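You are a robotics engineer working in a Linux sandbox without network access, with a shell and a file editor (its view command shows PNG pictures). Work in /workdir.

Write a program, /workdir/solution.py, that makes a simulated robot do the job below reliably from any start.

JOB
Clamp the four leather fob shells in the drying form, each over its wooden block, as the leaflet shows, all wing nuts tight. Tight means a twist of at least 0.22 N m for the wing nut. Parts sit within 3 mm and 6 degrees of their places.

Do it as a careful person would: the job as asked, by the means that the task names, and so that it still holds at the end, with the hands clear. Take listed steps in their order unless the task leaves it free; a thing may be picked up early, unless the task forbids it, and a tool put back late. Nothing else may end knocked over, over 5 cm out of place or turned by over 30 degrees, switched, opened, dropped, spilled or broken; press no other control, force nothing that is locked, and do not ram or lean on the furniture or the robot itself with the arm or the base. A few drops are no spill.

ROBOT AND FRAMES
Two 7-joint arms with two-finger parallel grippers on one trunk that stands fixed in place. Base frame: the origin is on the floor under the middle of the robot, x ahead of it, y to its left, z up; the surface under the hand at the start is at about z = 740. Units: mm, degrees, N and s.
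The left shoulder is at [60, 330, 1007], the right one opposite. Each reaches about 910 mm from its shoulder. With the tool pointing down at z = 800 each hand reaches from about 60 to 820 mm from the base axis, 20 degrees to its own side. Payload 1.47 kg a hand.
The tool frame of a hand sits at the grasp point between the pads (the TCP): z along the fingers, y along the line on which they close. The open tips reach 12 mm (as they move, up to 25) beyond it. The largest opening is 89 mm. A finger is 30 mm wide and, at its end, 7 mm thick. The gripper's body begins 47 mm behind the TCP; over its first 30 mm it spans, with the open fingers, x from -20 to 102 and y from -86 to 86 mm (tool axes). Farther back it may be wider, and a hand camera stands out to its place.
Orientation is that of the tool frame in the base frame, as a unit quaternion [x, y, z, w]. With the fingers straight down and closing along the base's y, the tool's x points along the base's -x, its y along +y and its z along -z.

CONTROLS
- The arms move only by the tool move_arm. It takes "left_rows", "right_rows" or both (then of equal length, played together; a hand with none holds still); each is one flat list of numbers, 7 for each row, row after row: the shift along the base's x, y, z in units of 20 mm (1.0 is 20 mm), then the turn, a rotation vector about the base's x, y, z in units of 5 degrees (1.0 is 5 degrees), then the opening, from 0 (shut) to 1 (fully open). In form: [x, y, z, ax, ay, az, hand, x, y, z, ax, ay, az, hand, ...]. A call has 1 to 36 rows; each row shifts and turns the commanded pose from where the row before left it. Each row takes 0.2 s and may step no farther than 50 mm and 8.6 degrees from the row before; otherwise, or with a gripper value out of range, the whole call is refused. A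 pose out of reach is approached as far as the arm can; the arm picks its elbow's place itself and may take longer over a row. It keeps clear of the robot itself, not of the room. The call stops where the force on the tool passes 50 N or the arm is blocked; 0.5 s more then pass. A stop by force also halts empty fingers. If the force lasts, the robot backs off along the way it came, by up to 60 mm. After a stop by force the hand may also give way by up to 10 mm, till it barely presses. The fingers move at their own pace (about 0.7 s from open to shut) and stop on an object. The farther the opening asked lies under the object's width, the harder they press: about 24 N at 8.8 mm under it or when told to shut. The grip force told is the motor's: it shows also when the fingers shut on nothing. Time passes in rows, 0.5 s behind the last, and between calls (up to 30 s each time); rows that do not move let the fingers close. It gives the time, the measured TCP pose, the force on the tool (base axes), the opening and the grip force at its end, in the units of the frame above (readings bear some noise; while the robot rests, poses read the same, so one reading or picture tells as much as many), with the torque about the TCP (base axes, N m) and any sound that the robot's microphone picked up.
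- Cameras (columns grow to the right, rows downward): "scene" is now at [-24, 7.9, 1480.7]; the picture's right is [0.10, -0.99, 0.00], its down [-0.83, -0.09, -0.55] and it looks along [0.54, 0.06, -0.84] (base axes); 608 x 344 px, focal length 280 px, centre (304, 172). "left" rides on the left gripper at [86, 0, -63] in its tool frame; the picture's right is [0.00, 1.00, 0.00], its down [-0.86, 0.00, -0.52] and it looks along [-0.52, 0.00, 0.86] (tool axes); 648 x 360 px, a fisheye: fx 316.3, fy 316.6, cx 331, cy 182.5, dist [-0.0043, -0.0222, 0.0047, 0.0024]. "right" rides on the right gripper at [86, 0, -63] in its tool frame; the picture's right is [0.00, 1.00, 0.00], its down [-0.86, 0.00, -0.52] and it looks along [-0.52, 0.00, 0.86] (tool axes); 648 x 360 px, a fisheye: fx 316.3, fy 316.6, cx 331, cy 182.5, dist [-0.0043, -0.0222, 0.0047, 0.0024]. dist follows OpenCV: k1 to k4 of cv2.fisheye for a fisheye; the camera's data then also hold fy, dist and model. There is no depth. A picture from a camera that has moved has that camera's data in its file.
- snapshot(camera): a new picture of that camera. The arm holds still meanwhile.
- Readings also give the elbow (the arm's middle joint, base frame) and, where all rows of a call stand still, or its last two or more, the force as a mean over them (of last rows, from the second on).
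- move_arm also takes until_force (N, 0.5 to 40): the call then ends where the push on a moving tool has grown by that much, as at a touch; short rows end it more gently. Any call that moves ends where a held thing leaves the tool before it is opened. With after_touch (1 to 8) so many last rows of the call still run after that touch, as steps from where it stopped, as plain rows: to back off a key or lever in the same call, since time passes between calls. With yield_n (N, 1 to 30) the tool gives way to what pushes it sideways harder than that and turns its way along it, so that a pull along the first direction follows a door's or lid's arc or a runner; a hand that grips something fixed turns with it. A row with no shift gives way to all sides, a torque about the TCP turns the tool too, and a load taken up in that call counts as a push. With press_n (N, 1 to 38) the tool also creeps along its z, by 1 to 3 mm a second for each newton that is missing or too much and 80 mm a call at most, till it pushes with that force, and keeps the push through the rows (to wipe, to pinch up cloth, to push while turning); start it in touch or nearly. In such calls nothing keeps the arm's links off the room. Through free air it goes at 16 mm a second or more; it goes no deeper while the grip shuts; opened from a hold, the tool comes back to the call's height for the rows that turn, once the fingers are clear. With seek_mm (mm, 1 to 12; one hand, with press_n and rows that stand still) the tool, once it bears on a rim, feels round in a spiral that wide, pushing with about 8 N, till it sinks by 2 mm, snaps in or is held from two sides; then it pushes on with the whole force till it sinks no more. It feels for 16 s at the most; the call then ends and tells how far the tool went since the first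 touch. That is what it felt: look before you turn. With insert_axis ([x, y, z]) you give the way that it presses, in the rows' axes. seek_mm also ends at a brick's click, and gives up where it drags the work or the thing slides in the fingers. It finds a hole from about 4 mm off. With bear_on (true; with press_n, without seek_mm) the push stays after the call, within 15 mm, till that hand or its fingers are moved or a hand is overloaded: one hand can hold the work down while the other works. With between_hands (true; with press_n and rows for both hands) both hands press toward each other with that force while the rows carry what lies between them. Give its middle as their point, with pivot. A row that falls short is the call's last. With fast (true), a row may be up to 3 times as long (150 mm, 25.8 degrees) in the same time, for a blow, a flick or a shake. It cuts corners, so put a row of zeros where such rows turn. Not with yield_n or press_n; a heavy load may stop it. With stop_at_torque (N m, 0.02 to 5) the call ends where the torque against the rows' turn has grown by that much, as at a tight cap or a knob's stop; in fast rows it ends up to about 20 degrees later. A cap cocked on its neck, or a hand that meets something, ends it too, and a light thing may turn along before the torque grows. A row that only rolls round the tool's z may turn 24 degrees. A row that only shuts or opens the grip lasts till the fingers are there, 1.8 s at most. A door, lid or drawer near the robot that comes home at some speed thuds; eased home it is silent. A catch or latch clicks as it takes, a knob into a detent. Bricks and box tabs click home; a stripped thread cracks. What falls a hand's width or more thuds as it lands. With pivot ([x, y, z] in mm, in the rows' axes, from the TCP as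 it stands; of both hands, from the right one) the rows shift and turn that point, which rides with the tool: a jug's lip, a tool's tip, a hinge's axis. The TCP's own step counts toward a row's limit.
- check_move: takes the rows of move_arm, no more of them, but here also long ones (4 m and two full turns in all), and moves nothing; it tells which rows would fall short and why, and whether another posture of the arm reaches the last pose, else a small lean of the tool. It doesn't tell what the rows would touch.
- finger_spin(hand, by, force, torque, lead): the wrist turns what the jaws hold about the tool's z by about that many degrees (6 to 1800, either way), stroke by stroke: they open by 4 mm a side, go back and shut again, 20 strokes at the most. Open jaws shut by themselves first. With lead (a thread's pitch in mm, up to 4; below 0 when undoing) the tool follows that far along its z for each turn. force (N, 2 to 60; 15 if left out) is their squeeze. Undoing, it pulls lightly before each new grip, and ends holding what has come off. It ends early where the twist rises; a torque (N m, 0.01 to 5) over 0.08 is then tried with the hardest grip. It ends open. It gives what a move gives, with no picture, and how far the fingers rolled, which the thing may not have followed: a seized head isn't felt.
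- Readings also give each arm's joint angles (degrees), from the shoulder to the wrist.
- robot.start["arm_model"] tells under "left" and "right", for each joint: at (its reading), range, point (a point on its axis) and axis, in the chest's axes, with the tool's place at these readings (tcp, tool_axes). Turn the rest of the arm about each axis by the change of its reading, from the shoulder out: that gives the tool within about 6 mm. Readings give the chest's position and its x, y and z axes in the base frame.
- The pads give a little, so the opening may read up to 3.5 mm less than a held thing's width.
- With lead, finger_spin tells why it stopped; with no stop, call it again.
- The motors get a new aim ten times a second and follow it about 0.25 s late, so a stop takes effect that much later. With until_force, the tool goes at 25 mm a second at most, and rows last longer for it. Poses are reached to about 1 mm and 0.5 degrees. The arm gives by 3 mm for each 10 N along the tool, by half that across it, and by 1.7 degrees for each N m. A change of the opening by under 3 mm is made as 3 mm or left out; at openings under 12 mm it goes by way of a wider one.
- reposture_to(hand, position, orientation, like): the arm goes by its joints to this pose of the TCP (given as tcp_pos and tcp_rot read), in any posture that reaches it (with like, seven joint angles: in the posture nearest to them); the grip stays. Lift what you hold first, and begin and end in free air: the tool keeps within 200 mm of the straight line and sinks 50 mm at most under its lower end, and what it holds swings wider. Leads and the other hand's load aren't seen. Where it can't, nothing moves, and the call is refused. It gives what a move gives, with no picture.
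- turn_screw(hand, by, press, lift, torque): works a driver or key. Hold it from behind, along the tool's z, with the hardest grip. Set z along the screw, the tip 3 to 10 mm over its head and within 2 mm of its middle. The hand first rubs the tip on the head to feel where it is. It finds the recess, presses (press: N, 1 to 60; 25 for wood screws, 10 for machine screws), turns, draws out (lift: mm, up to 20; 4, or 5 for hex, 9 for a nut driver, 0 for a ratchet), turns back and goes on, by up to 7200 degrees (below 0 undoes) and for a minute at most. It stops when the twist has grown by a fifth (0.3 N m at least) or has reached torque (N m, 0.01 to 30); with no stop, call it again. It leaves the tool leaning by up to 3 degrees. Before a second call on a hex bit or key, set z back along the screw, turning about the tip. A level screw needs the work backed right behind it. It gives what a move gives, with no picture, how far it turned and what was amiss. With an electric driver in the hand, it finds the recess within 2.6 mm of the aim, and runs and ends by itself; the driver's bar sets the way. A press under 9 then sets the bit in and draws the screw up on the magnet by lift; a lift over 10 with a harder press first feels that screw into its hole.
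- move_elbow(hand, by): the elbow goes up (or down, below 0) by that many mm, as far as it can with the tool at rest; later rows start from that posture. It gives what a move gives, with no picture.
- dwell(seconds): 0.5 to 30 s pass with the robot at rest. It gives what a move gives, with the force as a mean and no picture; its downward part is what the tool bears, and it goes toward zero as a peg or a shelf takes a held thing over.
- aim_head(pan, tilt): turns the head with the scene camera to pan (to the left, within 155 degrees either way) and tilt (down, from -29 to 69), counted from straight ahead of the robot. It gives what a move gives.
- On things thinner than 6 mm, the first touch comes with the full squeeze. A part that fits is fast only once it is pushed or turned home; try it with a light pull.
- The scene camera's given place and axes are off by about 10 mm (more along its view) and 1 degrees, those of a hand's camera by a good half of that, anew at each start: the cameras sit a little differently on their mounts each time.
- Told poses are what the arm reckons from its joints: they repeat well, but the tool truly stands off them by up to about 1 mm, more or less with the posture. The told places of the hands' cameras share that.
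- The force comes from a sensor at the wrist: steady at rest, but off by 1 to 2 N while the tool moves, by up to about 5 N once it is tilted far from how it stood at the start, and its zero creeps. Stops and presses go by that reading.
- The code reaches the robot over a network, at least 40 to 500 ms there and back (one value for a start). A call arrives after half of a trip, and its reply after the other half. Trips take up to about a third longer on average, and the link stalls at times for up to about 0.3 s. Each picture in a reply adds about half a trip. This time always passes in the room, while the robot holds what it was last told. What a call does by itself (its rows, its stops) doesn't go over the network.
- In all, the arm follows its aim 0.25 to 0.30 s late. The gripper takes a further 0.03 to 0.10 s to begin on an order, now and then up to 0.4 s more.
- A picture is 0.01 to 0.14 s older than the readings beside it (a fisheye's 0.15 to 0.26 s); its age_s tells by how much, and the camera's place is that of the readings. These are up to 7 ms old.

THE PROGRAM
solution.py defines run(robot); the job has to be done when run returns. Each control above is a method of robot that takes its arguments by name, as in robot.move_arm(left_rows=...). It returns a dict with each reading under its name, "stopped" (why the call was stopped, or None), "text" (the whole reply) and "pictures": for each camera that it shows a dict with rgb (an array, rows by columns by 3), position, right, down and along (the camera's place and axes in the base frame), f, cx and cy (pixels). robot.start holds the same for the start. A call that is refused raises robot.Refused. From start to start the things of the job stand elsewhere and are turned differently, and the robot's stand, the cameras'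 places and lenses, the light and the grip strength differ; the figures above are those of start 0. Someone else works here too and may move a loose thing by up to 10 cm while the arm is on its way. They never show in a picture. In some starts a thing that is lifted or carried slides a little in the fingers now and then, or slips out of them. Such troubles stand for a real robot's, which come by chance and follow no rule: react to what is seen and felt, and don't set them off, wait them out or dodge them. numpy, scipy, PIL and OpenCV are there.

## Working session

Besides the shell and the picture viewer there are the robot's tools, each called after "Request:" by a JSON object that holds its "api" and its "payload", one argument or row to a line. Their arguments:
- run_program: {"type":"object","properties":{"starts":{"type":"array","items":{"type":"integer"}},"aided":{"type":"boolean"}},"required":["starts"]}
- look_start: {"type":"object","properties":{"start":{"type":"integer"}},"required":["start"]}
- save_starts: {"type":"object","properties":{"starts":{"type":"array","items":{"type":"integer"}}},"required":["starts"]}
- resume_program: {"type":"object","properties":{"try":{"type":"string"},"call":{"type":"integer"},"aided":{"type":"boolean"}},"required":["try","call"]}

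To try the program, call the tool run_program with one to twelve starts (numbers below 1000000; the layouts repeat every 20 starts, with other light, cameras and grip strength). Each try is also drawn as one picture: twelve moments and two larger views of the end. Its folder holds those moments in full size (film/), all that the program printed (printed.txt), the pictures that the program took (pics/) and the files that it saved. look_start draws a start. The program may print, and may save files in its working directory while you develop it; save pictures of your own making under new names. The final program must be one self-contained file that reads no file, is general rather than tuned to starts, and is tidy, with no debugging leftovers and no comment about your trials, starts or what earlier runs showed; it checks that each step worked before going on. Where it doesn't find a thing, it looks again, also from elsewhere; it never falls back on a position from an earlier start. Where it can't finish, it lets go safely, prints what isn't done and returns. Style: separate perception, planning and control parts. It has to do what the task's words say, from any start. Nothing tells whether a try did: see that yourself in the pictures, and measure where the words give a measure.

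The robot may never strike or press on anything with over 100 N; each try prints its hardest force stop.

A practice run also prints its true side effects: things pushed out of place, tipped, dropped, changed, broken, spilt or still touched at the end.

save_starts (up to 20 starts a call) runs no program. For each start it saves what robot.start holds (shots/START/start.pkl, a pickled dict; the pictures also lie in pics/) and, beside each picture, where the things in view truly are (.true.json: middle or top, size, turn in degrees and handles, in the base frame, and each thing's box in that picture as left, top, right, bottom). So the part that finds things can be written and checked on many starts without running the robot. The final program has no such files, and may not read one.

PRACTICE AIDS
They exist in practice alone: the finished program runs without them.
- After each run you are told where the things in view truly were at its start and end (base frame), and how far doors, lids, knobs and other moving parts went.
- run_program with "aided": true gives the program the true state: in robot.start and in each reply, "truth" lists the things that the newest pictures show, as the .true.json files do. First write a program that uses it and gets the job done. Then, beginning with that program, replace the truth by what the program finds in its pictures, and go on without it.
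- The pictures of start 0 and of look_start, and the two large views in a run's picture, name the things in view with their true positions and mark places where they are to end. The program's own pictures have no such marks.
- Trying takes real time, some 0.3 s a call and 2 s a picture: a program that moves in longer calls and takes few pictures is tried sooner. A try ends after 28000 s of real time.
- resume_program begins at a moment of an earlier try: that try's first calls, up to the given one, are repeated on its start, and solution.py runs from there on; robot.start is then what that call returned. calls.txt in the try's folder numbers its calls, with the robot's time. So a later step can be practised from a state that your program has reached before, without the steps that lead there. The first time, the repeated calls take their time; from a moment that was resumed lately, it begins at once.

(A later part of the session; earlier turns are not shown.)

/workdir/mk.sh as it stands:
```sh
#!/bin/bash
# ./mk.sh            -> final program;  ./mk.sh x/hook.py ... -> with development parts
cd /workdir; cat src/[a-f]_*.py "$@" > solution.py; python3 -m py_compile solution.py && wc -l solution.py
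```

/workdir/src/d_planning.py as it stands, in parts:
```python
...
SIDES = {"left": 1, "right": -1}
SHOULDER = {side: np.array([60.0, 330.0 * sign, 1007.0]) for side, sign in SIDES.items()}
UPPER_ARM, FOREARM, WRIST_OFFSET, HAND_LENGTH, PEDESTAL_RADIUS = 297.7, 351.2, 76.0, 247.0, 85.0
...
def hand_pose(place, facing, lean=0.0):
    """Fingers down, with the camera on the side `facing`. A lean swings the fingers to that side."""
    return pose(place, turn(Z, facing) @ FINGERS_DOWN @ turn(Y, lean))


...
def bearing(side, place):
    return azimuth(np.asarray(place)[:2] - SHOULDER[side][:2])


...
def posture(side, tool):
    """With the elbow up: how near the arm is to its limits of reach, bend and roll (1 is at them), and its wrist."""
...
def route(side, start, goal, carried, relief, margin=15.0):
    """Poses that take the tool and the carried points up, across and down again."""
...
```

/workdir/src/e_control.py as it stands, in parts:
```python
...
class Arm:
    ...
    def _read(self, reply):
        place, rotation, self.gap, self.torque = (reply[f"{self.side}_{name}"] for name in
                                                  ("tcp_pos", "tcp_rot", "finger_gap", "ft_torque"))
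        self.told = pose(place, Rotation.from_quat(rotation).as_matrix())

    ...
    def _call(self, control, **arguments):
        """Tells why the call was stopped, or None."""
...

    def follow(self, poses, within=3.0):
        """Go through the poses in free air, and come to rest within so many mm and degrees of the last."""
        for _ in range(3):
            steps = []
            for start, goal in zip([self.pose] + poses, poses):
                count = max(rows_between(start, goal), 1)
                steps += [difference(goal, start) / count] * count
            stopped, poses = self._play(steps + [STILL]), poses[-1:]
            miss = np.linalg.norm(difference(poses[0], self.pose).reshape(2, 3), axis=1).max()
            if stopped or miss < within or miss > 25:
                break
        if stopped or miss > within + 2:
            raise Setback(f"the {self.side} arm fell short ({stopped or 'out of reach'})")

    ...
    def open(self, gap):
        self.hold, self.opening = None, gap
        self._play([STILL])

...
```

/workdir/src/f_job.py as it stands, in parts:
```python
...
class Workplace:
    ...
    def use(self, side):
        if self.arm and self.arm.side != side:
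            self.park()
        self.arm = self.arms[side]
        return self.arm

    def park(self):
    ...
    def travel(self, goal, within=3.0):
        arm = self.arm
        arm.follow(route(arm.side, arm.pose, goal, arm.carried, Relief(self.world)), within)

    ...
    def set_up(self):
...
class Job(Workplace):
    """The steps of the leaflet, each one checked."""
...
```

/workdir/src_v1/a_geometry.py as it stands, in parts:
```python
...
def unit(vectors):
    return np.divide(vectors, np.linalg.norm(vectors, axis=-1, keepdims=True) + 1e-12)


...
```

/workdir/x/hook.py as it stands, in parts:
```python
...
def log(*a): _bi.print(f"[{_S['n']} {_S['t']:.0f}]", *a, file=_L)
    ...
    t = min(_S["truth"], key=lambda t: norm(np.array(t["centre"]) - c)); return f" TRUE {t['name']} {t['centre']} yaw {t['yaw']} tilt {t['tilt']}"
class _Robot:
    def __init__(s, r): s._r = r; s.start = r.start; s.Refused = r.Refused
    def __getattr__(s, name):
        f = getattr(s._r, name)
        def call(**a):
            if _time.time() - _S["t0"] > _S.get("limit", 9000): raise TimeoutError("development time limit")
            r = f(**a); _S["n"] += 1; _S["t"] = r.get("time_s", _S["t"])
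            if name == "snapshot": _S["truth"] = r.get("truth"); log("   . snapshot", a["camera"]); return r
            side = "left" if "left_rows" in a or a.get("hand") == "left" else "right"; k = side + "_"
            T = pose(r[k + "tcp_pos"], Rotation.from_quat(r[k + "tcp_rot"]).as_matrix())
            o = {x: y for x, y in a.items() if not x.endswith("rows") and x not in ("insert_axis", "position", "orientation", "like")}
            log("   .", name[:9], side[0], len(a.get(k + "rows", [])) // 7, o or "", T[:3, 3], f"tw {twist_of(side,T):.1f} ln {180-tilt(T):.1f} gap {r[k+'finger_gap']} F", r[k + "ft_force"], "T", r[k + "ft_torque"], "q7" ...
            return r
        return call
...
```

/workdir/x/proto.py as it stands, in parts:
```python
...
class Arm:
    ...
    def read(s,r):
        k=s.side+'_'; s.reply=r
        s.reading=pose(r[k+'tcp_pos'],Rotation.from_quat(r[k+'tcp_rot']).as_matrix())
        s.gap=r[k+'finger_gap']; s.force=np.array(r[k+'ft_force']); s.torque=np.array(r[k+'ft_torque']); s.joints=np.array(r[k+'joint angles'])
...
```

```bash
cd /workdir/runs; grep -v "bias\|PRINT Trying" 013_start105/log.txt | awk -F'[][ ]' '$2>=262' | cut -c1-230 | head -90
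```

```text
[262 553]    . snapshot left
[262 553] spot 
[262 553] spot oval shell [614. -57. 765.] t1 m0.82; oval shell [628.  99. 758.] t168 m0.54
[262 553] == examine oval shell [-44.  34.] real 848
[262 553] grasp left [666.9  85.1 772.1] tw 3 ln 4 w 76.6/89 cost 125.8 det 1
[263 560]    . move_arm l 13  [614.7  25.8 864.2] tw -0.2 ln 0.2 gap 88.8 F [0.3, -0.1, -0.2] T [0.0, 0.03, 0.01] q7 28.8 
[263 560] miss [-0.1 -0.5  0.9  0.1 -0.2  0.2]
[264 560]    . snapshot left
[265 561]    . move_arm l 3  [651.4  91.4 865.8] tw -6.9 ln 0.2 gap 88.8 F [0.2, 0.1, -0.4] T [-0.03, 0.01, 0.0] q7 21.5 
[266 561]    . snapshot left
[266 561] identify oval shell c[647.8  92.9 779.7] yaw 71.2 tilt 35.8 q0.90 d0.23 v1.00 -> oval shell c[634.4  98.8 775.9] yaw 70.4 tilt 22.8 q0.92 d0.51 v1.00  TRUE oval leather shell [633.0, 99.0, 775.0] yaw 70.0 tilt 24
[266 561] grasp right [640.   87.6 798.3] tw 33 ln 30 w 40.8/57 cost 28.0 det 0
[266 561] == take real 858
[267 567]    . move_arm l 11  [445.8 432.7 979.2] tw 0.0 ln 0.3 gap 88.8 F [0.1, -0.5, -0.1] T [0.06, -0.01, 0.0] q7 40.0 
[267 567] miss [ 0.2  1.   0.6 -0.3  0.   0.1]
[268 572]    . move_arm r 20  [643.5  76.7 818.6] tw 33.8 ln 30.4 gap 56.8 F [0.2, -0.4, 0.2] T [0.02, 0.03, -0.03] q7 -56.9 
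[269 574]    . move_arm r 8 {'until_force': 5} [639.2  87.2 798.2] tw 33.0 ln 30.4 gap 56.8 F [0.5, -0.5, 0.4] T [0.03, 0.06, 0.0] q7 -57.0 
[270 575]    . move_arm r 1  [639.3  87.  798.6] tw 33.3 ln 30.5 gap 40.0 F [0.6, -0.3, 0.0] T [0.03, 0.08, -0.01] q7 -57.1 
[271 577]    . move_arm r 3  [639.6  86.7 823.6] tw 33.3 ln 30.5 gap 40.0 F [0.2, -0.1, -0.1] T [-0.01, 0.03, 0.0] q7 -55.8 
[271 577] == insert oval shell [-44.  34.] real 875
[272 579]    . move_arm r 9  [691.4  14.5 822.3] tw 54.4 ln 25.0 gap 40.0 F [0.4, -0.5, 0.1] T [0.01, 0.07, 0.02] q7 -85.3 
[273 579]    . snapshot right
[273 579] held [ 0.7 -1.1  3.4  0.   1.6 -3.6] q0.97 d0.46 v0.71 [692.4  27.1 796. ]  TRUE oval leather shell [692.0, 26.0, 797.0] yaw 87.0 tilt 2
[273 579] form True [ 0.1 -0.9 -0.1  0.4] [654.3 -16.9 755.8] yaw -96.5 tilt 0.0 q0.73 v0.22
[274 581]    . move_arm r 4  [692.4  12.  809.2] tw 52.0 ln 23.6 gap 40.0 F [0.3, -0.9, -0.1] T [0.09, 0.06, 0.01] q7 -81.9 
[275 584]    . move_arm r 7 {'until_force': 2.5} [692.3  12.5 790. ] tw 51.4 ln 23.1 gap 40.0 F [0.2, -0.5, 0.7] T [0.03, 0.04, 0.01] q7 -81.9 stopped in row 7 (right hand): the force on the tool changed by as much as was asked; t
[276 584]    . snapshot right
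[276 584] held [ 0.1  0.  -0.1 -0.   0.6 -0.1] q0.98 d0.46 v0.71 [693.2  24.2 763.6]  TRUE oval form block [692.0, 24.0, 763.0] yaw 83.0 tilt 0
[276 584] lower True [ 0.1  0.1 -0.7  0.3 -0.3 -0.3]
[277 585]    . move_arm r 1  [692.4  12.5 790. ] tw 51.4 ln 23.1 gap 50.8 F [0.0, -0.5, 0.2] T [0.03, 0.01, -0.01] q7 -81.9 
[278 587]    . move_arm r 5  [692.2  12.3 834.9] tw 51.4 ln 23.1 gap 50.8 F [0.3, -0.5, 0.0] T [0.05, 0.05, 0.0] q7 -79.3 
[279 587]    . snapshot right
[279 587] form True [-0.5  0.1 -0.6  0.1] [653.8 -16.8 755.2] yaw -96.4 tilt 0.0 q0.73 v0.22
[279 587] home True oval shell [ 0.1  0.8 -0.4 -0.1  0.4  0.1] m0.78  TRUE oval form block [692.0, 24.0, 763.0] yaw 83.0 tilt 0
[279 587] == install square shell [-45. -34.] real 896
[279 587] == examine square shell [-45. -34.] real 896
[279 587] grasp left [543.4 326.6 772.9] tw 90 ln 1 w 39.0/55 cost 4.9 det 0
[280 592]    . move_arm r 21  [ 421.1 -500.3  980.2] tw 0.3 ln 0.2 gap 50.8 F [0.5, -0.5, -0.1] T [0.04, 0.08, 0.0] q7 17.0 
[280 592] miss [ 0.7  0.8  0.3  0.   0.2 -0.1]
[281 595]    . move_arm l 11  [618.  329.9 838.3] tw 90.2 ln 0.2 gap 88.8 F [0.4, 0.0, -0.2] T [0.0, 0.03, 0.0] q7 119.0 
[282 595]    . snapshot left
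[283 597]    . move_arm l 3  [542.9 329.8 837.6] tw 90.0 ln 0.2 gap 88.8 F [-0.1, -0.2, -0.2] T [0.02, -0.05, 0.01] q7 120.5 
[284 597]    . snapshot left
[284 597] identify square shell c[543.6 326.4 753.2] yaw 89.9 tilt 0.9 q0.99 d0.56 v1.00 -> square shell c[544.2 325.8 753.7] yaw 89.9 tilt 0.8 q0.94 d0.50 v1.00  TRUE square leather shell [543.0, 325.0, 755.0] yaw -90.0 tilt 0
[284 597] grasp left [544.2 326.  773.4] tw 90 ln 1 w 39.0/55 cost 0.7 det 0
[284 597] == take real 908
[285 601]    . move_arm l 5  [543.1 326.  791.2] tw 90.3 ln 0.8 gap 54.8 F [0.1, 0.2, -0.5] T [-0.05, -0.01, 0.0] q7 123.8 
[286 604]    . move_arm l 7 {'until_force': 5} [544.1 325.4 773.6] tw 90.4 ln 0.9 gap 54.8 F [0.2, -0.2, -0.4] T [0.02, 0.02, 0.02] q7 125.4 
[287 605]    . move_arm l 1  [544.2 325.6 773.8] tw 90.4 ln 0.9 gap 38.8 F [0.2, -0.2, -0.2] T [0.01, 0.01, 0.01] q7 125.4 
[288 607]    . move_arm l 3  [544.1 325.1 798.6] tw 90.5 ln 0.9 gap 38.8 F [-0.1, 0.2, -0.7] T [-0.04, -0.04, 0.0] q7 123.6 
[288 607] == insert square shell [-45. -34.] real 919
[289 610]    . move_arm l 12  [625.3  31.2 817. ] tw 111.5 ln 0.2 gap 38.8 F [0.1, 0.1, -0.6] T [-0.03, 0.0, 0.01] q7 136.4 
[290 610]    . snapshot left
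[290 610] held [ 0.1  0.3 -1.9 -0.  -0.4  0.1] q0.91 d0.71 v0.61 [625.7  31.7 799. ]  TRUE square leather shell [624.0, 31.0, 798.0] yaw -96.0 tilt 1
[290 610] form True [ 0.1  0.1  1.  -0.6] [654.  -16.7 756.2] yaw -97.0 tilt 0.0 q0.95 v0.23
[291 612]    . move_arm l 4  [624.8  31.4 802.3] tw 110.6 ln 0.7 gap 38.8 F [-0.3, -0.2, -0.4] T [0.02, -0.06, 0.0] q7 136.4 
[292 613]    . move_arm l 2  [625.5  31.7 800.9] tw 111.0 ln 0.6 gap 38.8 F [0.1, 0.1, -0.7] T [-0.02, 0.01, 0.02] q7 136.4 
[293 614]    . move_arm l 2  [625.5  31.6 801.8] tw 111.0 ln 0.2 gap 38.8 F [-0.1, -0.1, -0.8] T [0.0, -0.02, -0.01] q7 136.3 
[294 616]    . move_arm l 8 {'until_force': 2.5} [625.5  31.6 784.5] tw 111.0 ln 0.3 gap 38.8 F [-0.2, 0.2, 0.2] T [-0.07, -0.06, 0.01] q7 137.1 stopped in row 8 (left hand): the force on the tool changed by as much as was asked; 
[295 618]    . move_arm l 2 {'press_n': 6} [625.8  31.2 784.4] tw 110.9 ln 0.3 gap 38.8 F [-2.0, 3.0, 7.7] T [-0.29, 0.05, -0.03] q7 137.0 
[296 618]    . snapshot left
[296 618] held [ 0.1 -0.  -0.2  0.1  0.2  0.1] q0.88 d0.80 v0.61 [626.8  31.6 766.5]  TRUE square leather shell [625.0, 31.0, 765.0] yaw -97.0 tilt 1
[296 618] lower True [ 1.1 -0.5  1.9 -0.3 -0.1 -0.1]
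[297 620]    . move_arm l 1  [625.6  31.3 784.4] tw 110.9 ln 0.3 gap 50.0 F [-0.1, 0.3, -0.1] T [-0.05, -0.04, 0.0] q7 137.0 
[298 621]    . move_arm l 5  [625.   31.6 824.4] tw 110.9 ln 0.5 gap 50.0 F [0.2, 0.0, 0.0] T [-0.01, 0.01, 0.0] q7 136.2 
[298 621] miss [ 0.6 -0.3  5.  -0.5  0.  -0. ]
[299 621]    . snapshot left
[299 621] form True [ 0.1 -0.2  0.1 -0. ] [654.1 -16.9 756.3] yaw -97.0 tilt 0.0 q0.91 v0.28
[299 621] home True square shell [ 0.4  0.8 -0.   0.1  0.5 -0.3] m0.76  TRUE square leather shell [625.0, 31.0, 765.0] yaw -97.0 tilt 0
[299 621] == review real 951
[300 623]    . move_arm l 9  [644.4   4.8 881.2] tw 77.1 ln 8.6 gap 88.8 F [0.4, -0.1, -0.6] T [0.0, 0.04, 0.0] q7 107.5 
[300 623] SETBACK in follow the left arm fell short (out of reach)
[300 623] == review real 953
[301 624]    . move_arm l 5  [646.9   4.4 884.7] tw 74.3 ln 9.2 gap 88.8 F [0.6, -0.2, -0.6] T [0.03, 0.06, 0.01] q7 104.8 
[301 624] SETBACK in follow the left arm fell short (out of reach)
[301 624] == review real 954
[302 625]    . move_arm l 5  [648.6   2.3 891.3] tw 70.0 ln 10.5 gap 88.8 F [0.0, 0.1, -0.9] T [0.0, -0.04, -0.01] q7 100.9 
[302 625] SETBACK in follow the left arm fell short (out of reach)
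[302 625] PRINT Stopping, as the left arm fell short (out of reach).
[302 625] == withdraw real 955
[303 629]    . move_arm l 12  [445.2 433.6 978.8] tw 0.0 ln 0.3 gap 88.8 F [0.0, -0.1, -0.5] T [0.0, -0.01, 0.0] q7 54.3 
[303 629] PRINT Not done: 1 of 1 frame not fitted.
[303 629] PRINT Not done: 4 of 4 washers not fitted.
[303 629] PRINT Not done: 4 of 4 wing nuts not fitted.
[303 629] PRINT Not done: 4 of 4 wing nuts not tightened.
[303 629] END real 957.8557884693146
```

```bash
cd /workdir; cp -r src src_v2; python3 - <<'E'
s=open('x/hook.py').read()
s=s.replace('''"T", r[k + "ft_torque"], "q7", r[k + "joint angles"][6], (r["stopped"] or "")[:110],''','''"T", r[k + "ft_torque"], "q", np.round(r[k + "joint angles"]).astype(int), "el", np.round(r[k + "elbow"]).astype(int), "sw %.0f" % _sw(side, T, r[k + "elbow"]), (r["stopped"] or "")[:110],''')
s=s.replace('class _Robot:','''def _sw(side, T, elbow):
    w = T[:3, 3] - HAND_LENGTH * T[:3, 2] - SHOULDER[side]
    return SIDES[side] * (np.array(elbow) - SHOULDER[side]) @ unit(np.cross(Z, w))
class _Robot:''')
open('x/hook.py','w').write(s)
E
cat > x/elbow.py <<'E'

def _do(j):
    j.set_up()
    arm = j.use("right")
    def up():
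        r = j.robot.move_elbow(hand=arm.side, by=150); arm._read(r); log("TEXT", r["text"][:200].replace("\n", " "))
    up(); up()
    for p, tw, ln in (((661.5,-313.5,850), -100, 0), ((726.8,-183.2,870), 60, 55), ((500,-100,870), -150, 0), ((500,-100,870), 150, 0), ((400,-340,850), -120, 0), ((350,-340,850), 0, 0), ((400,-340,850), 140, 0),((400,-340,850), 140, 60), ((600,0,850), -60, 60)):
        try: j.travel(hand_pose(p, bearing("right", p) + tw, ln), within=15)
        except Setback as e: log("X", e)
        up()
Job.do = _do
Job.withdraw = lambda j: None
E
python3 - <<'E'
s=open('/workdir/src/e_control.py').read()
s=s.replace('''        place, rotation, self.gap, self.torque = (reply[f"{self.side}_{name}"] for name in
                                                  ("tcp_pos", "tcp_rot", "finger_gap", "ft_torque"))
''','''        place, rotation, self.gap, self.torque, self.elbow = (
            reply[f"{self.side}_{name}"] for name in ("tcp_pos", "tcp_rot", "finger_gap", "ft_torque", "elbow"))
''')
s=s.replace('''    def follow(self, poses, within=3.0):''','''    def raise_elbow(self):
        """Bring the elbow back over the arm if it has wandered aside, where it costs reach and might meet a wall."""
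        wrist = posture(self.side, self.pose)[1] - SHOULDER[self.side]
        if abs((self.elbow - SHOULDER[self.side]) @ unit(np.cross(Z, wrist))) > 60:
            self._call("move_elbow", hand=self.side, by=150)

    def follow(self, poses, within=3.0):''')
open('/workdir/src/e_control.py','w').write(s)
s=open('/workdir/src/f_job.py').read()
s=s.replace('''        arm = self.arm
        arm.follow(route(''','''        arm = self.arm
        arm.raise_elbow()
        arm.follow(route(''')
open('/workdir/src/f_job.py','w').write(s)
E
./mk.sh x/hook.py x/elbow.py
```

```text
2024 solution.py
```

Request:
{"api": "run_program", "payload": {
  "starts": [111,102,105],
  "aided": true
}}

```text
start 111: the program ran to its end; ended at 212 s after 73 calls; force stops 0; side effects: none; picture: runs/014_start111/film.png
truly, at the start (base frame, mm): drying form base middle [471.0, 45.0, 762.0], turned -94.0 degrees; oval form block middle [345.0, 283.0, 753.0], turned 179.0 degrees; square form block middle [259.0, 334.0, 753.0], turned -82.0 degrees; square form block middle [414.0, 296.0, 753.0], turned -91.0 degrees; oval form block middle [674.0, 378.0, 747.0], turned -69.0 degrees; oval leather shell middle [419.0, 411.0, 755.0], turned 87.0 degrees; square leather shell middle [540.0, 319.0, 753.0], turned 175.0 degrees; square leather shell middle [347.0, 414.0, 755.0], turned -93.0 degrees; oval leather shell middle [246.0, 490.0, 753.0], turned 106.0 degrees; clamp frame middle [298.0, 84.0, 759.0], turned -88.0 degrees; brass washer middle [284.0, -190.0, 756.0], turned 90.0 degrees; brass washer middle [348.0, -190.0, 756.0], turned 90.0 degrees; brass washer middle [412.0, -190.0, 756.0], turned 90.0 degrees; brass washer middle [476.0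, -190.0, 756.0], turned 90.0 degrees; wing nut middle [272.0, -92.0, 748.0], turned 0.0 degrees; wing nut middle [348.0, -260.0, 757.0], turned 82.0 degrees
truly, at the end (base frame, mm): drying form base middle [471.0, 45.0, 762.0], turned -94.0 degrees; oval form block middle [345.0, 283.0, 753.0], turned 179.0 degrees; square form block middle [259.0, 334.0, 753.0], turned -82.0 degrees; square form block middle [414.0, 296.0, 753.0], turned -91.0 degrees; oval form block middle [674.0, 378.0, 747.0], turned -69.0 degrees; oval leather shell middle [419.0, 411.0, 755.0], turned 87.0 degrees; square leather shell middle [540.0, 319.0, 753.0], turned 175.0 degrees; square leather shell middle [347.0, 414.0, 755.0], turned -93.0 degrees; oval leather shell middle [246.0, 490.0, 753.0], turned 106.0 degrees; clamp frame middle [299.0, 84.0, 759.0], turned -88.0 degrees; brass washer middle [284.0, -190.0, 756.0], turned 90.0 degrees; brass washer middle [348.0, -190.0, 756.0], turned 90.0 degrees; brass washer middle [412.0, -190.0, 756.0], turned 90.0 degrees; brass washer middle [476.0, -190.0, 756.0], turned 90.0 degrees; wing nut middle [272.0, -92.0, 748.0], turned 0.0 degrees; wing nut middle [348.0, -260.0, 757.0], turned 82.0 degrees
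[73] The shells are clamped and all wing nuts are tight.

start 102: the program ran to its end; ended at 202 s after 74 calls; force stops 0; side effects: none; picture: runs/014_start102/film.png
truly, at the start (base frame, mm): drying form base middle [476.0, 31.0, 762.0], turned -84.0 degrees; oval form block middle [398.0, 295.0, 753.0], turned 99.0 degrees; square form block middle [233.0, 320.0, 753.0], turned -124.0 degrees; square form block middle [332.0, 242.0, 751.0], turned 169.0 degrees; oval form block middle [488.0, 246.0, 752.0], turned 114.0 degrees; oval leather shell middle [416.0, 425.0, 755.0], turned 90.0 degrees; square leather shell middle [514.0, 446.0, 755.0], turned 95.0 degrees; square leather shell middle [343.0, 425.0, 755.0], turned -90.0 degrees; oval leather shell middle [270.0, 425.0, 755.0], turned -90.0 degrees; clamp frame middle [288.0, 44.0, 759.0], turned -83.0 degrees; brass washer middle [284.0, -190.0, 756.0], turned 90.0 degrees; brass washer middle [348.0, -190.0, 756.0], turned 90.0 degrees; brass washer middle [412.0, -190.0, 756.0], turned 90.0 degrees; brass washer middle [476.0, -190.0, 756.0], turned 90.0 degrees; wing nut middle [488.0, -271.0, 754.0], turned 75.0 degrees; wing nut middle [348.0, -260.0, 757.0], turned 82.0 degrees
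truly, at the end (base frame, mm): drying form base middle [476.0, 31.0, 762.0], turned -84.0 degrees; oval form block middle [398.0, 295.0, 753.0], turned 99.0 degrees; square form block middle [233.0, 320.0, 753.0], turned -124.0 degrees; square form block middle [332.0, 242.0, 751.0], turned 169.0 degrees; oval form block middle [488.0, 246.0, 752.0], turned 114.0 degrees; oval leather shell middle [416.0, 425.0, 755.0], turned 90.0 degrees; square leather shell middle [514.0, 446.0, 755.0], turned 95.0 degrees; square leather shell middle [343.0, 425.0, 755.0], turned -90.0 degrees; oval leather shell middle [270.0, 425.0, 755.0], turned -90.0 degrees; clamp frame middle [289.0, 45.0, 759.0], turned -83.0 degrees; brass washer middle [284.0, -190.0, 756.0], turned 90.0 degrees; brass washer middle [412.0, -190.0, 756.0], turned 90.0 degrees; brass washer middle [476.0, -190.0, 756.0], turned 90.0 degrees; wing nut middle [488.0, -271.0, 754.0], turned 75.0 degrees; wing nut middle [348.0, -260.0, 757.0], turned 82.0 degrees; wing nut middle [412.0, -260.0, 757.0], turned 94.0 degrees
[74] The shells are clamped and all wing nuts are tight.

start 105: the program ran to its end; ended at 205 s after 70 calls; force stops 0; side effects: none; picture: runs/014_start105/film.png
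truly, at the start (base frame, mm): drying form base middle [679.0, -20.0, 762.0], turned -97.0 degrees; oval form block middle [551.0, 196.0, 753.0], turned 34.0 degrees; square form block middle [452.0, 142.0, 751.0], turned 143.0 degrees; square form block middle [634.0, 181.0, 753.0], turned -149.0 degrees; oval form block middle [721.0, 226.0, 753.0], turned 34.0 degrees; oval leather shell middle [616.0, 325.0, 755.0], turned 90.0 degrees; square leather shell middle [728.0, 322.0, 755.0], turned -75.0 degrees; square leather shell middle [543.0, 325.0, 755.0], turned -90.0 degrees; oval leather shell middle [428.0, 339.0, 754.0], turned 35.0 degrees; clamp frame middle [488.0, -33.0, 759.0], turned -94.0 degrees; brass washer middle [484.0, -290.0, 756.0], turned 90.0 degrees; brass washer middle [548.0, -290.0, 756.0], turned 90.0 degrees; brass washer middle [612.0, -290.0, 756.0], turned 90.0 degrees; brass washer middle [676.0, -290.0, 756.0], turned 90.0 degrees; wing nut middle [438.0, -370.0, 747.0], turned -55.0 degrees; wing nut middle [548.0, -360.0, 757.0], turned 82.0 degrees
truly, at the end (base frame, mm): drying form base middle [679.0, -20.0, 762.0], turned -97.0 degrees; oval form block middle [551.0, 196.0, 753.0], turned 34.0 degrees; square form block middle [452.0, 142.0, 751.0], turned 143.0 degrees; square form block middle [634.0, 181.0, 753.0], turned -149.0 degrees; oval form block middle [721.0, 226.0, 753.0], turned 34.0 degrees; oval leather shell middle [616.0, 325.0, 755.0], turned 90.0 degrees; square leather shell middle [728.0, 322.0, 755.0], turned -75.0 degrees; square leather shell middle [543.0, 325.0, 755.0], turned -90.0 degrees; oval leather shell middle [428.0, 339.0, 754.0], turned 35.0 degrees; clamp frame middle [489.0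, -33.0, 759.0], turned -93.0 degrees; brass washer middle [484.0, -290.0, 756.0], turned 90.0 degrees; brass washer middle [548.0, -290.0, 756.0], turned 90.0 degrees; brass washer middle [612.0, -290.0, 756.0], turned 90.0 degrees; brass washer middle [676.0, -290.0, 756.0], turned 90.0 degrees; wing nut middle [438.0, -370.0, 747.0], turned -55.0 degrees; wing nut middle [548.0, -360.0, 757.0], turned 82.0 degrees
[70] The shells are clamped and all wing nuts are tight.
```

```bash
cd /workdir; grep "move_\|TEXT\|X \|SETB" runs/014_start111/log.txt | sed 's/F \[.*T \[[^]]*\]//' | cut -c1-230 | sed -n '1,22p;52,100p'
```

```text
[5 15]    . move_arm r 12  [328.8  82.7 874.4] tw -99.8 ln 9.9 gap 88.8  q [ 19  17  45 116 -26  57 121] el [ 164 -255 1276] sw 56 
[7 21]    . move_arm r 14  [315.9 183.6 867.9] tw -28.1 ln 5.0 gap 88.8  q [ 21  42  54  92 -32  68  48] el [ 248 -211 1205] sw 112 
[9 25]    . move_elbo r 0 {'hand': 'right', 'by': 150} [316.2 184.  868.4] tw -28.2 ln 5.0 gap 88.8  q [ 37  33  32  94 -16  63  38] el [ 199 -191 1230] sw 59 
[10 30]    . move_arm r 18  [306.8 -14.9 870.9] tw 74.0 ln 25.3 gap 88.8  q [   5   -7   36  142   40   48 -114] el [  65 -298 1303] sw -23 
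[12 34]    . move_arm r 9  [288.3  78.6 873.4] tw 108.3 ln 5.1 gap 88.8  q [  16   11   44  124   -4   50 -107] el [ 137 -270 1288] sw 34 
[14 39]    . move_arm r 11  [300.7 -16.7 787.3] tw 60.0 ln 0.3 gap 0.0  q [ 16   7  35 144  -8  30 -54] el [ 129 -278 1292] sw 23 
[15 41]    . move_arm r 8 {'until_force': 4} [301.1 -15.4 774.5] tw 59.9 ln 0.5 gap 0.0  q [ 18  10  34 144 -13  28 -50] el [ 141 -274 1288] sw 31 stopped in row 7 (right hand): the force on the tool changed by as much as was aske
[16 42]    . move_arm r 2 {'press_n': 4} [301.6 -15.9 774.5] tw 60.2 ln 0.4 gap 0.0  q [ 18  10  34 144 -12  28 -51] el [ 141 -274 1288] sw 30 
[17 44]    . move_arm r 3  [300.9 -16.2 791.8] tw 59.9 ln 0.5 gap 0.0  q [ 16   6  35 144  -8  31 -54] el [ 123 -280 1293] sw 20 
[18 46]    . move_arm r 9  [498.4  50.4 924.3] tw 71.6 ln 15.0 gap 88.8  q [  8  24  32  99   2  57 -76] el [ 213 -279 1257] sw 45 
[20 56]    . move_arm r 23  [ 403.1 -106.9  966.1] tw -92.9 ln 18.1 gap 88.8  q [  1 -11  39 128 -12  65 104] el [  42 -297 1302] sw -36 
[22 62]    . move_arm r 6  [ 386.2 -260.   964.6] tw -102.0 ln 17.8 gap 88.8  q [ -7 -24  27 139  -7  68 110] el [ -15 -296 1293] sw -62 
[24 66]    . move_elbo r 0 {'hand': 'right', 'by': 150} [ 386.4 -259.5  964.5] tw -102.1 ln 18.0 gap 88.8  q [  8 -22  14 139 -12  69 115] el [  -4 -326 1298] sw -30 
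[25 68]    . move_arm r 5  [ 374.1 -409.4  964.4] tw -75.8 ln 18.1 gap 88.8  q [  0 -30  -2 147 -21  64  97] el [ -42 -331 1287] sw 2 
[27 75]    . move_arm r 14  [ 458.5 -364.   980.3] tw -0.2 ln 0.2 gap 88.8  q [ 21 -15 -24 129  -7  65   6] el [  39 -361 1302] sw 33 
[28 82]    . move_arm l 32  [294.6  81.3 872.8] tw -99.5 ln 10.2 gap 88.8  q [  38  -15    3  149   14   49 -114] el [  39  342 1304] sw -4 
[30 88]    . move_arm l 12  [301.3 122.9 868.2] tw -26.6 ln 5.3 gap 88.8  q [ 22 -18  20 151   5  51 -30] el [  10  330 1301] sw -34 
[32 94]    . move_arm l 13  [274.1  -0.9 868.8] tw 74.1 ln 25.5 gap 88.8  q [-10 -30  78 145   7  39  79] el [ -68  255 1265] sw -144 
[34 98]    . move_elbo l 0 {'hand': 'left', 'by': 150} [274.  -1. 869.] tw 74.1 ln 25.4 gap 88.8  q [ 11 -12  56 145 -24  42 102] el [  22  293 1300] sw -47 
[35 100]    . move_arm l 8  [310.7  96.2 872.2] tw 107.7 ln 4.9 gap 88.8  q [  9 -19  36 150   9  48 103] el [   0  308 1298] sw -59 
[37 106]    . move_arm l 11  [301.1 -16.4 788.3] tw 60.1 ln 0.1 gap 0.0  q [ 16  13  38 138 -14  32  71] el [ 151  270 1284] sw 40 
[38 108]    . move_arm l 8 {'until_force': 4} [302.3 -15.9 774.3] tw 59.9 ln 0.1 gap 0.0  q [ 17  15  36 138 -18  30  73] el [ 163  266 1279] sw 48 stopped in row 8 (left hand): the force on the tool changed by as much as was aske
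[65 187]    . move_arm r 16  [ 348.4 -340.1  850.3] tw 0.2 ln 0.4 gap 88.8  q [  8 -26 -11 162  -7  43   5] el [ -20 -352 1293] sw 25 
[66 188]    . move_elbo r 0 {'hand': 'right', 'by': 150} [ 348.1 -340.1  850.3] tw 0.2 ln 0.3 gap 88.8  q [  8 -26 -11 162  -7  43   5] el [ -20 -352 1293] sw 25 
[66 188] TEXT time_s: 188.3 left_tcp_pos: [421.6, 499.4, 980.0] left_tcp_rot: [0.976, 0.219, 0.002, 0.001] left_ft_force: [0.2, 0.1, -0.5] left_ft_torque: [-0.03, 0.04, 0.0] left_finger_gap: 88.8 left_grip_force: 0
[67 193]    . move_arm r 19  [ 399.2 -340.2  850. ] tw 140.0 ln 0.1 gap 88.8  q [  36  -18  -39  152  -17   43 -127] el [  39 -387 1298] sw 57 
[68 194]    . move_elbo r 0 {'hand': 'right', 'by': 150} [ 398.7 -340.4  850.1] tw 139.9 ln 0.1 gap 88.8  q [  14  -15  -16  153   -6   41 -135] el [  39 -350 1303] sw 21 
[68 194] TEXT time_s: 194.2 left_tcp_pos: [421.6, 499.4, 980.0] left_tcp_rot: [0.976, 0.219, 0.003, 0.0] left_ft_force: [0.1, 0.2, -0.4] left_ft_torque: [-0.04, 0.02, 0.0] left_finger_gap: 88.8 left_grip_force: 0.1
[69 197]    . move_arm r 9  [ 399.7 -339.2  850.2] tw 140.0 ln 59.9 gap 88.8  q [   2   32  -22  107   28  104 -171] el [ 256 -342 1231] sw -45 
[70 198]    . move_elbo r 0 {'hand': 'right', 'by': 150} [ 399.6 -339.4  850.3] tw 140.0 ln 59.8 gap 88.8  q [ -13   30   -4  108   22  100 -165] el [ 244 -378 1236] sw -7 
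[70 198] TEXT time_s: 198.0 left_tcp_pos: [421.7, 499.4, 979.9] left_tcp_rot: [0.976, 0.219, 0.002, 0.001] left_ft_force: [0.4, 0.4, -0.6] left_ft_torque: [-0.06, 0.06, -0.01] left_finger_gap: 88.8 left_grip_force:
[71 206]    . move_arm r 36  [ 373.9 -149.   850. ] tw -46.3 ln 0.3 gap 88.8  q [-27 -17  58 148  21  44  30] el [  28 -264 1295] sw -73 
[72 209]    . move_arm r 13  [598.2   0.5 850.1] tw -60.4 ln 59.9 gap 88.8  q [-79 -70 110 107   4  27  86] el [  53  -44 1091] sw -185 
[73 212]    . move_elbo r 0 {'hand': 'right', 'by': 150} [598.2   0.4 851. ] tw -60.3 ln 60.0 gap 88.8  q [-119  -37  162  102  -69   52  128] el [ 178 -148 1210] sw -23 
[73 212] TEXT time_s: 211.5 left_tcp_pos: [421.7, 499.3, 980.0] left_tcp_rot: [0.976, 0.219, 0.003, 0.0] left_ft_force: [0.1, 0.2, -0.6] left_ft_torque: [-0.03, 0.03, 0.0] left_finger_gap: 88.8 left_grip_force: 0.1
```

```bash
cd /workdir; for s in 111 102 105; do echo $s; grep "move_\|X \|SETB" runs/014_start$s/log.txt | grep -v TEXT | sed 's/F \[.*T \[[^]]*\]//; s/{.hand.*150}//; s/gap [0-9.]*//; s/    \. move_//' | cut -c1-170 | tail -21 | head -$([ $s = 111 ] && echo 14 || echo 21); done; echo;  grep "move_" runs/014_start102/log.txt | sed 's/F \[.*T \[[^]]*\]//; s/{.hand.*150}//; s/gap [0-9.]*//; s/    \. move_//' | cut -c1-170 | head -8
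```

```text
111
[53 141]elbo r 0  [ 660.9 -312.4  850. ] tw -100.2 ln 0.3   q [ 12  33 -13  92   8  56  95] el [ 260 -300 1226] sw -24 
[54 149]arm r 35  [ 726.4 -182.2  870.6] tw 60.0 ln 55.3   q [ -28   47   38   90   42   42 -107] el [ 289 -414 1177] sw 66 
[55 150]elbo r 0  [ 726.4 -181.8  870.4] tw 59.9 ln 55.2   q [ -12   42   16   89   60   51 -114] el [ 291 -364 1192] sw 17 
[56 158]arm r 36  [ 462.8 -118.3  869.8] tw -150.0 ln 0.3   q [ 41   5 -13 129   1  46 149] el [ 125 -290 1295] sw -5 
[57 160]arm r 2  [498.4 -99.5 869.8] tw -150.0 ln 0.3   q [ 40  12 -13 120   3  49 148] el [ 151 -268 1284] sw -12 
[58 161]elbo r 0  [498.2 -99.7 869.8] tw -150.0 ln 0.4   q [ 40  12 -13 120   3  48 148] el [ 151 -269 1284] sw -12 
[59 169]arm r 36  [498.4 -99.5 869.9] tw 134.0 ln 0.3   q [  12   12   17  119   -4   49 -131] el [ 166 -293 1283] sw 17 
[60 170]arm r 3  [498.6 -99.8 870. ] tw 149.8 ln 0.3   q [  10   12   19  119   -5   50 -146] el [ 167 -294 1283] sw 18 
[61 171]elbo r 0  [498.5 -99.7 870. ] tw 149.7 ln 0.3   q [  10   12   19  119   -5   50 -146] el [ 167 -294 1283] sw 18 
[62 179]arm r 36  [ 414.8 -301.6  853.8] tw -77.5 ln 0.1   q [ -4 -12   9 150   3  42  75] el [  53 -321 1304] sw -10 
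[63 182]arm r 13  [ 399.5 -340.   850.1] tw -120.2 ln 0.2   q [ -9 -14   7 153   3  41 118] el [  41 -320 1304] sw -9 
[64 183]elbo r 0  [ 399.5 -339.9  850.1] tw -120.0 ln 0.2   q [ -9 -14   7 153   3  41 118] el [  41 -320 1304] sw -9 
[65 187]arm r 16  [ 348.4 -340.1  850.3] tw 0.2 ln 0.4   q [  8 -26 -11 162  -7  43   5] el [ -20 -352 1293] sw 25 
[66 188]elbo r 0  [ 348.1 -340.1  850.3] tw 0.2 ln 0.3   q [  8 -26 -11 162  -7  43   5] el [ -20 -352 1293] sw 25 
102
[54 140]arm r 36  [ 692.3 -189.7  954.3] tw 59.8 ln 39.1   q [ -9  27  14  93  39  52 -92] el [ 237 -345 1246] sw 13 
[55 142]arm r 6  [ 725.2 -184.1  870.1] tw 59.6 ln 54.9   q [ -14   42   19   90   58   49 -114] el [ 289 -371 1193] sw 23 
[56 143]elbo r 0  [ 725.2 -184.   870.1] tw 59.6 ln 54.8   q [ -14   42   19   90   58   49 -114] el [ 289 -371 1193] sw 24 
[57 150]arm r 36  [ 393.8 -157.5  950.4] tw -149.9 ln 0.5   q [ 18 -17   9 137   3  60 148] el [  22 -334 1302] sw -14 
[58 153]arm r 8  [ 499.8 -102.   870.4] tw -149.8 ln 0.4   q [ 18  12  10 119  -3  49 152] el [ 162 -287 1283] sw 9 
[59 154]elbo r 0  [ 499.7 -102.   870.7] tw -149.9 ln 0.3   q [ 18  12  10 119  -3  49 152] el [ 162 -288 1283] sw 10 
[60 162]arm r 36  [ 499.7 -101.7  870.7] tw 134.6 ln 0.4   q [ -10   15   39  119  -12   50 -126] el [ 178 -317 1280] sw 43 
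[61 163]arm r 3  [ 499.9 -102.   870.7] tw 150.3 ln 0.4   q [ -14   16   44  119  -14   50 -140] el [ 181 -323 1279] sw 49 
[62 164]elbo r 0  [ 499.9 -101.8  870.8] tw 150.3 ln 0.4   q [ -14   16   44  119  -14   50 -140] el [ 181 -323 1279] sw 49 
[63 172]arm r 36  [ 417.8 -300.1  853.5] tw -73.6 ln 0.2   q [-28 -13  33 149  10  42  66] el [  55 -295 1303] sw -35 
[64 175]arm r 14  [ 401.2 -340.4  850. ] tw -119.8 ln 0.5   q [-36 -17  35 152  15  42 108] el [  43 -280 1300] sw -49 
[65 176]elbo r 0  [ 401.3 -340.4  850.1] tw -119.7 ln 0.5   q [-36 -17  35 152  15  42 108] el [  43 -280 1300] sw -49 
[66 180]arm r 16  [ 348.3 -339.9  850.1] tw -0.2 ln 0.4   q [-14 -26  13 162   8  43  -6] el [ -18 -299 1293] sw -29 
[67 181]elbo r 0  [ 348.4 -339.9  850.1] tw -0.3 ln 0.4   q [-14 -26  13 162   8  43  -6] el [ -18 -299 1293] sw -29 
[68 185]arm r 19  [ 399.3 -340.6  850.4] tw 140.2 ln 0.3   q [  10  -14  -12  153   -4   41 -137] el [  39 -345 1304] sw 16 
[69 186]elbo r 0  [ 399.  -340.6  850.2] tw 140.1 ln 0.2   q [  10  -14  -12  153   -4   41 -137] el [  39 -345 1304] sw 16 
[70 189]arm r 9  [ 399.2 -339.9  850.8] tw 140.5 ln 59.9   q [  -1   31  -18  107   26  103 -170] el [ 253 -350 1233] sw -37 
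[71 190]elbo r 0  [ 399.  -340.   850.7] tw 140.4 ln 59.9   q [  -1   31  -18  107   26  103 -170] el [ 253 -350 1233] sw -37 
[72 197]arm r 36  [479.1 -97.1 850.8] tw -36.3 ln 0.3   q [ 12  11  17 124  -5  45  40] el [ 160 -292 1285] sw 15 
[73 201]arm r 15  [600.2  -1.5 850.5] tw -60.0 ln 60.1   q [ 52  36  -6 101 -76  57 130] el [ 198 -165 1213] sw 3 
[74 202]elbo r 0  [600.1  -1.9 850.3] tw -60.1 ln 60.2   q [ 51  36  -6 101 -75  57 130] el [ 198 -165 1213] sw 3 
105
[50 134]arm r 13  [ 659.7 -314.2  850.4] tw -100.0 ln 0.1   q [ 22  34 -25  93  17  57  90] el [ 258 -275 1223] sw -50 
[51 136]elbo r 0  [ 659.7 -314.1  850.6] tw -100.0 ln 0.1   q [ 13  32 -14  93   9  56  94] el [ 258 -297 1227] sw -28 
[52 143]arm r 33  [ 726.2 -184.8  870. ] tw 60.0 ln 54.9   q [-39  55  54  92  21  36 -95] el [ 287 -460 1148] sw 112 
[53 145]elbo r 0  [ 726.5 -184.6  870.3] tw 60.2 ln 54.9   q [ -10   42   13   88   61   52 -114] el [ 291 -360 1193] sw 12 
[54 153]arm r 36  [498.8 -99.6 869.9] tw -150.2 ln 0.1   q [ 80  20 -56 119  21  52 135] el [ 125 -212 1272] sw -74 
[55 154]elbo r 0  [499.  -99.6 869.9] tw -150.2 ln 0.1   q [ 72  17 -46 119  16  50 139] el [ 134 -230 1277] sw -54 
[56 162]arm r 36  [499.  -99.7 869.9] tw 134.3 ln 0.3   q [  36   12   -9  119    3   49 -136] el [ 154 -271 1283] sw -9 
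[57 163]arm r 3  [498.9 -99.4 869.9] tw 150.0 ln 0.2   q [  34   12   -7  119    2   49 -152] el [ 155 -273 1283] sw -6 
[58 164]elbo r 0  [498.9 -99.5 869.8] tw 149.9 ln 0.2   q [  34   12   -7  119    2   49 -152] el [ 155 -273 1283] sw -6 
[59 172]arm r 36  [ 416.4 -301.4  854.4] tw -73.2 ln 0.1   q [ 22 -12 -18 149  -6  42  78] el [  57 -349 1304] sw 19 
[60 176]arm r 14  [ 399.7 -342.3  850.2] tw -119.4 ln 0.1   q [ 12 -14 -14 153  -5  41 123] el [  40 -347 1303] sw 18 
[61 177]elbo r 0  [ 399.8 -342.2  850.2] tw -119.4 ln 0.0   q [ 12 -14 -14 153  -5  41 123] el [  40 -347 1303] sw 18 
[62 181]arm r 16  [ 348.5 -341.3  849.8] tw 0.1 ln 0.3   q [ 28 -30 -33 162 -22  46  17] el [ -20 -406 1283] sw 79 
[63 182]elbo r 0  [ 348.8 -341.3  849.8] tw -0.1 ln 0.4   q [ 22 -28 -26 162 -17  44  13] el [ -19 -387 1288] sw 60 
[64 186]arm r 19  [ 399.7 -340.9  850.4] tw 140.1 ln 0.3   q [  53  -24  -56  152  -29   46 -118] el [  38 -432 1286] sw 103 
[65 188]elbo r 0  [ 399.5 -340.8  850. ] tw 140.1 ln 0.2   q [  26  -16  -28  153  -12   42 -131] el [  38 -368 1301] sw 39 
[66 190]arm r 9  [ 398.7 -340.8  850.6] tw 140.0 ln 60.0   q [  12   34  -34  106   31  106 -175] el [ 264 -318 1224] sw -71 
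[67 192]elbo r 0  [ 398.3 -341.3  850.6] tw 140.2 ln 60.0   q [   6   33  -28  107   29  105 -173] el [ 259 -332 1228] sw -57 
[68 200]arm r 36  [575.2 -41.6 850.2] tw -36.0 ln 0.2   q [ 40  30 -12  96   7  55  31] el [ 216 -216 1233] sw -23 
[69 203]arm r 15  [599.   -1.3 850.3] tw -60.0 ln 60.3   q [ 91  53 -56 105 -35  32 110] el [  98  -78 1160] sw -129 
[70 205]elbo r 0  [599.   -1.2 850.5] tw -60.0 ln 60.2   q [ 69  39 -28 102 -64  47 126] el [ 161 -132 1205] sw -47 

[5 14]arm r 12  [281.7  45.9 871.8] tw -99.3 ln 10.3   q [  7   5  57 130 -19  51 116] el [ 109 -279 1296] sw 23 
[7 19]arm r 11  [305.5 137.  868.7] tw -27.9 ln 5.2   q [ 10  36  61 105 -31  64  48] el [ 241 -250 1230] sw 120 
[9 23]elbo r 0  [305.4 137.2 869. ] tw -28.1 ln 5.2   q [ 30  24  36 106 -13  59  37] el [ 183 -224 1256] sw 57 
[10 26]arm r 10  [293.4 -54.2 870.9] tw 43.0 ln 25.0   q [ 30 -21  15 159  48  33 -87] el [   4 -347 1299] sw -19 
[12 31]arm r 11  [273.7  40.2 871.7] tw 108.2 ln 4.9   q [  35    1   23  132    6   49 -114] el [  92 -283 1299] sw 2 
[14 35]arm r 9  [276.1 143.2 787.8] tw 60.3 ln 0.2   q [ 49  25  17 116 -11  40 -53] el [ 161 -191 1250] sw 34 
[15 37]arm r 8 {'until_force': 4} [276.6 144.3 774.1] tw 60.3 ln 0.2   q [ 49  27  17 116 -12  38 -52] el [ 166 -185 1244] sw 36 stopped in row 8 (right hand): the force 
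[16 38]arm r 2 {'press_n': 4} [276.4 144.7 774. ] tw 60.1 ln 0.1   q [ 49  27  17 116 -12  38 -52] el [ 165 -184 1244] sw 35 
```

```bash
cd /workdir/runs; grep -v "^\[[0-9]* [0-9]*\]    \." 013_start109/log.txt | grep -v "bias\|miss\|PRINT Trying" | awk -F'[][ ]' '$2>=598 && $2<=645' | cut -c1-220 | head -70; echo; grep -B14 -A3 "SETBACK" 013_start101/log.txt | head -24 | cut -c1-200
```

```text
[599 1229] stroke 180 False
[604 1238] stroke 180 False
[606 1242] screwed 1864
[606 1242] == install wing nut [-108.   45.] real 3725
[606 1242] == examine wing nut [-108.   45.] real 3725
[606 1242] grasp left [241.7 208.7 771.9] tw 40 ln 31 w 38.0/54 cost 214.9 det 3
[611 1250] identify wing nut c[234.1 205.2 751.4] yaw 96.2 tilt 89.9 q0.60 d0.80 v1.00 -> None  TRUE wing nut [487.0, 171.0, 785.0] yaw 53.0 tilt 0
[611 1250] == survey [234.1 205.2 751.4]
[613 1257] spot 
[613 1257] == examine wing nut [-108.   45.] real 3745
[613 1257] grasp left [227.4 168.  773.4] tw -13 ln 30 w 38.0/54 cost 203.1 det 3
[617 1267] identify wing nut c[224.3 175.7 754.2] yaw 32.5 tilt 81.9 q0.56 d0.80 v1.00 -> None  TRUE wing nut [487.0, 171.0, 785.0] yaw 53.0 tilt 0
[617 1267] == survey [224.3 175.7 754.2]
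[619 1275] spot 
[619 1275] == examine wing nut [-108.   45.] real 3768
[619 1275] grasp right [ 400.  -373.9  765.7] tw -21 ln 0 w 38.0/54 cost 192.4 det 3
[624 1287] identify wing nut c[ 392.2 -369.6  749.1] yaw 61.5 tilt 92.0 q0.90 d0.80 v1.00 -> wing nut c[ 392.  -369.8  748.9] yaw 62.2 tilt 91.5 q0.76 d0.80 v1.00  TRUE wing nut [391.0, -370.0, 748.0] yaw -118.0 tilt 90
[624 1287] grasp right [ 400.  -373.8  765.6] tw -20 ln 1 w 38.0/54 cost 187.7 det 3
[624 1287] == take real 3782
[628 1296] == put_down wing nut [-108.   45.] real 3792
[632 1306] == examine wing nut [-108.   45.] real 3804
[632 1306] grasp right [ 599.8 -128.4  765.3] tw 119 ln 0 w 38.0/54 cost 63.1 det 1
[636 1314] identify wing nut c[ 606.5 -134.   748.8] yaw 49.8 tilt 90.0 q1.00 d1.00 v1.00 -> wing nut c[ 605.8 -135.3  748. ] yaw 47.3 tilt 91.0 q0.75 d0.80 v1.00  TRUE wing nut [605.0, -136.0, 748.0] yaw -132.0 tilt 90
[636 1314] grasp right [ 596.7 -132.1  764.2] tw 117 ln 13 w 38.0/54 cost 79.1 det 1
[636 1314] == take real 3816
[641 1326] == put_down wing nut [-108.   45.] real 3827
[643 1337] SETBACK in follow the wing nut slipped out of the fingers
[643 1337] == recover wing nut [-108.   45.] real 3848
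[645 1341] == survey [ 723.6 -327.6  807.1]

[5 16]    . move_arm r 12  [274.9 -84.4 876.1] tw -99.7 ln 10.1 gap 88.8 F [-0.4, -0.3, -0.4] T [0.04, -0.07, 0.01] q7 83.1 
[6 16]    . snapshot right
[6 16] bias [-0.89, -0.52, -0.2, 0.02, -0.05, 0.21]
[7 21]    . move_arm r 11  [325.7  -7.2 868.7] tw -27.3 ln 5.1 gap 88.8 F [0.2, -0.3, 0.1] T [0.04, 0.03, 0.01] q7 26.6 
[8 21]    . snapshot right
[8 21] bias [0.2, -0.11, -0.17, -0.01, 0.09, -0.2]
[9 27]    . move_arm r 13  [ 291.6 -182.6  871.6] tw 75.5 ln 25.2 gap 88.8 F [1.7, 0.8, 1.0] T [-0.16, 0.21, 0.12] q7 -112.9 
[9 27] miss [ 0.1  0.7 -1.  -0.1 -0.4  0.1]
[10 27]    . snapshot right
[11 32]    . move_arm r 8  [268.1 -81.2 872.9] tw 107.6 ln 5.2 gap 88.8 F [0.2, 0.0, 0.0] T [0.0, 0.03, 0.01] q7 -120.5 
[12 32]    . snapshot right
[12 32] calibrate frame c[283.1 -89.3 759.8] yaw 86.5 tilt 0.0 q0.95 d1.00 v1.00 [0.41, 0.8, 6.35, -0.23, 0.23, -0.41]  TRUE clamp frame [285.0, -88.0, 759.0] yaw -94.0 tilt 0
[13 37]    . move_arm r 9  [289.4  12.3 788.6] tw 59.8 ln 0.2 gap 0.0 F [0.1, -0.1, 0.0] T [0.01, 0.01, 0.0] q7 -54.1 
[14 39]    . move_arm r 8 {'until_force': 4} [289.7  12.5 768.5] tw 59.8 ln 0.1 gap 0.0 F [0.2, 0.0, -0.3] T [0.01, 0.02, 0.0] q7 -51.5 
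[14 39] SETBACK in touch the frame was not felt
[15 45]    . move_arm r 26  [285.6 -91.4 873.8] tw -99.1 ln 9.9 gap 88.8 F [-0.5, -0.1, -1.0] T [0.0, -0.08, 0.01] q7 97.2 
[16 45]    . snapshot right
[17 51]    . move_arm r 11  [306.9 -61.4 869.2] tw -27.2 ln 4.9 gap 88.8 F [-0.3, -0.2, -0.1] T [0.03, -0.05, 0.0] q7 20.8 
--
[56 171]    . move_arm l 35  [462.8 120.2 826.3] tw -65.5 ln 0.0 gap 88.8 F [-0.4, 0.5, 0.3] T [-0.06, -0.05, 0.0] q7 -22.0 
[56 171] miss [ 0.4  0.7 -0.7 -0.1  0.   0.1]
[57 171]    . snapshot left
[58 172]    . move_arm l 3  [539.  116.7 825.4] tw -68.4 ln 0.0 gap 88.8 F [-0.5, 0.0, 0.5] T [-0.01, -0.06, -0.01] q7 -28.6 
[59 172]    . snapshot left
```

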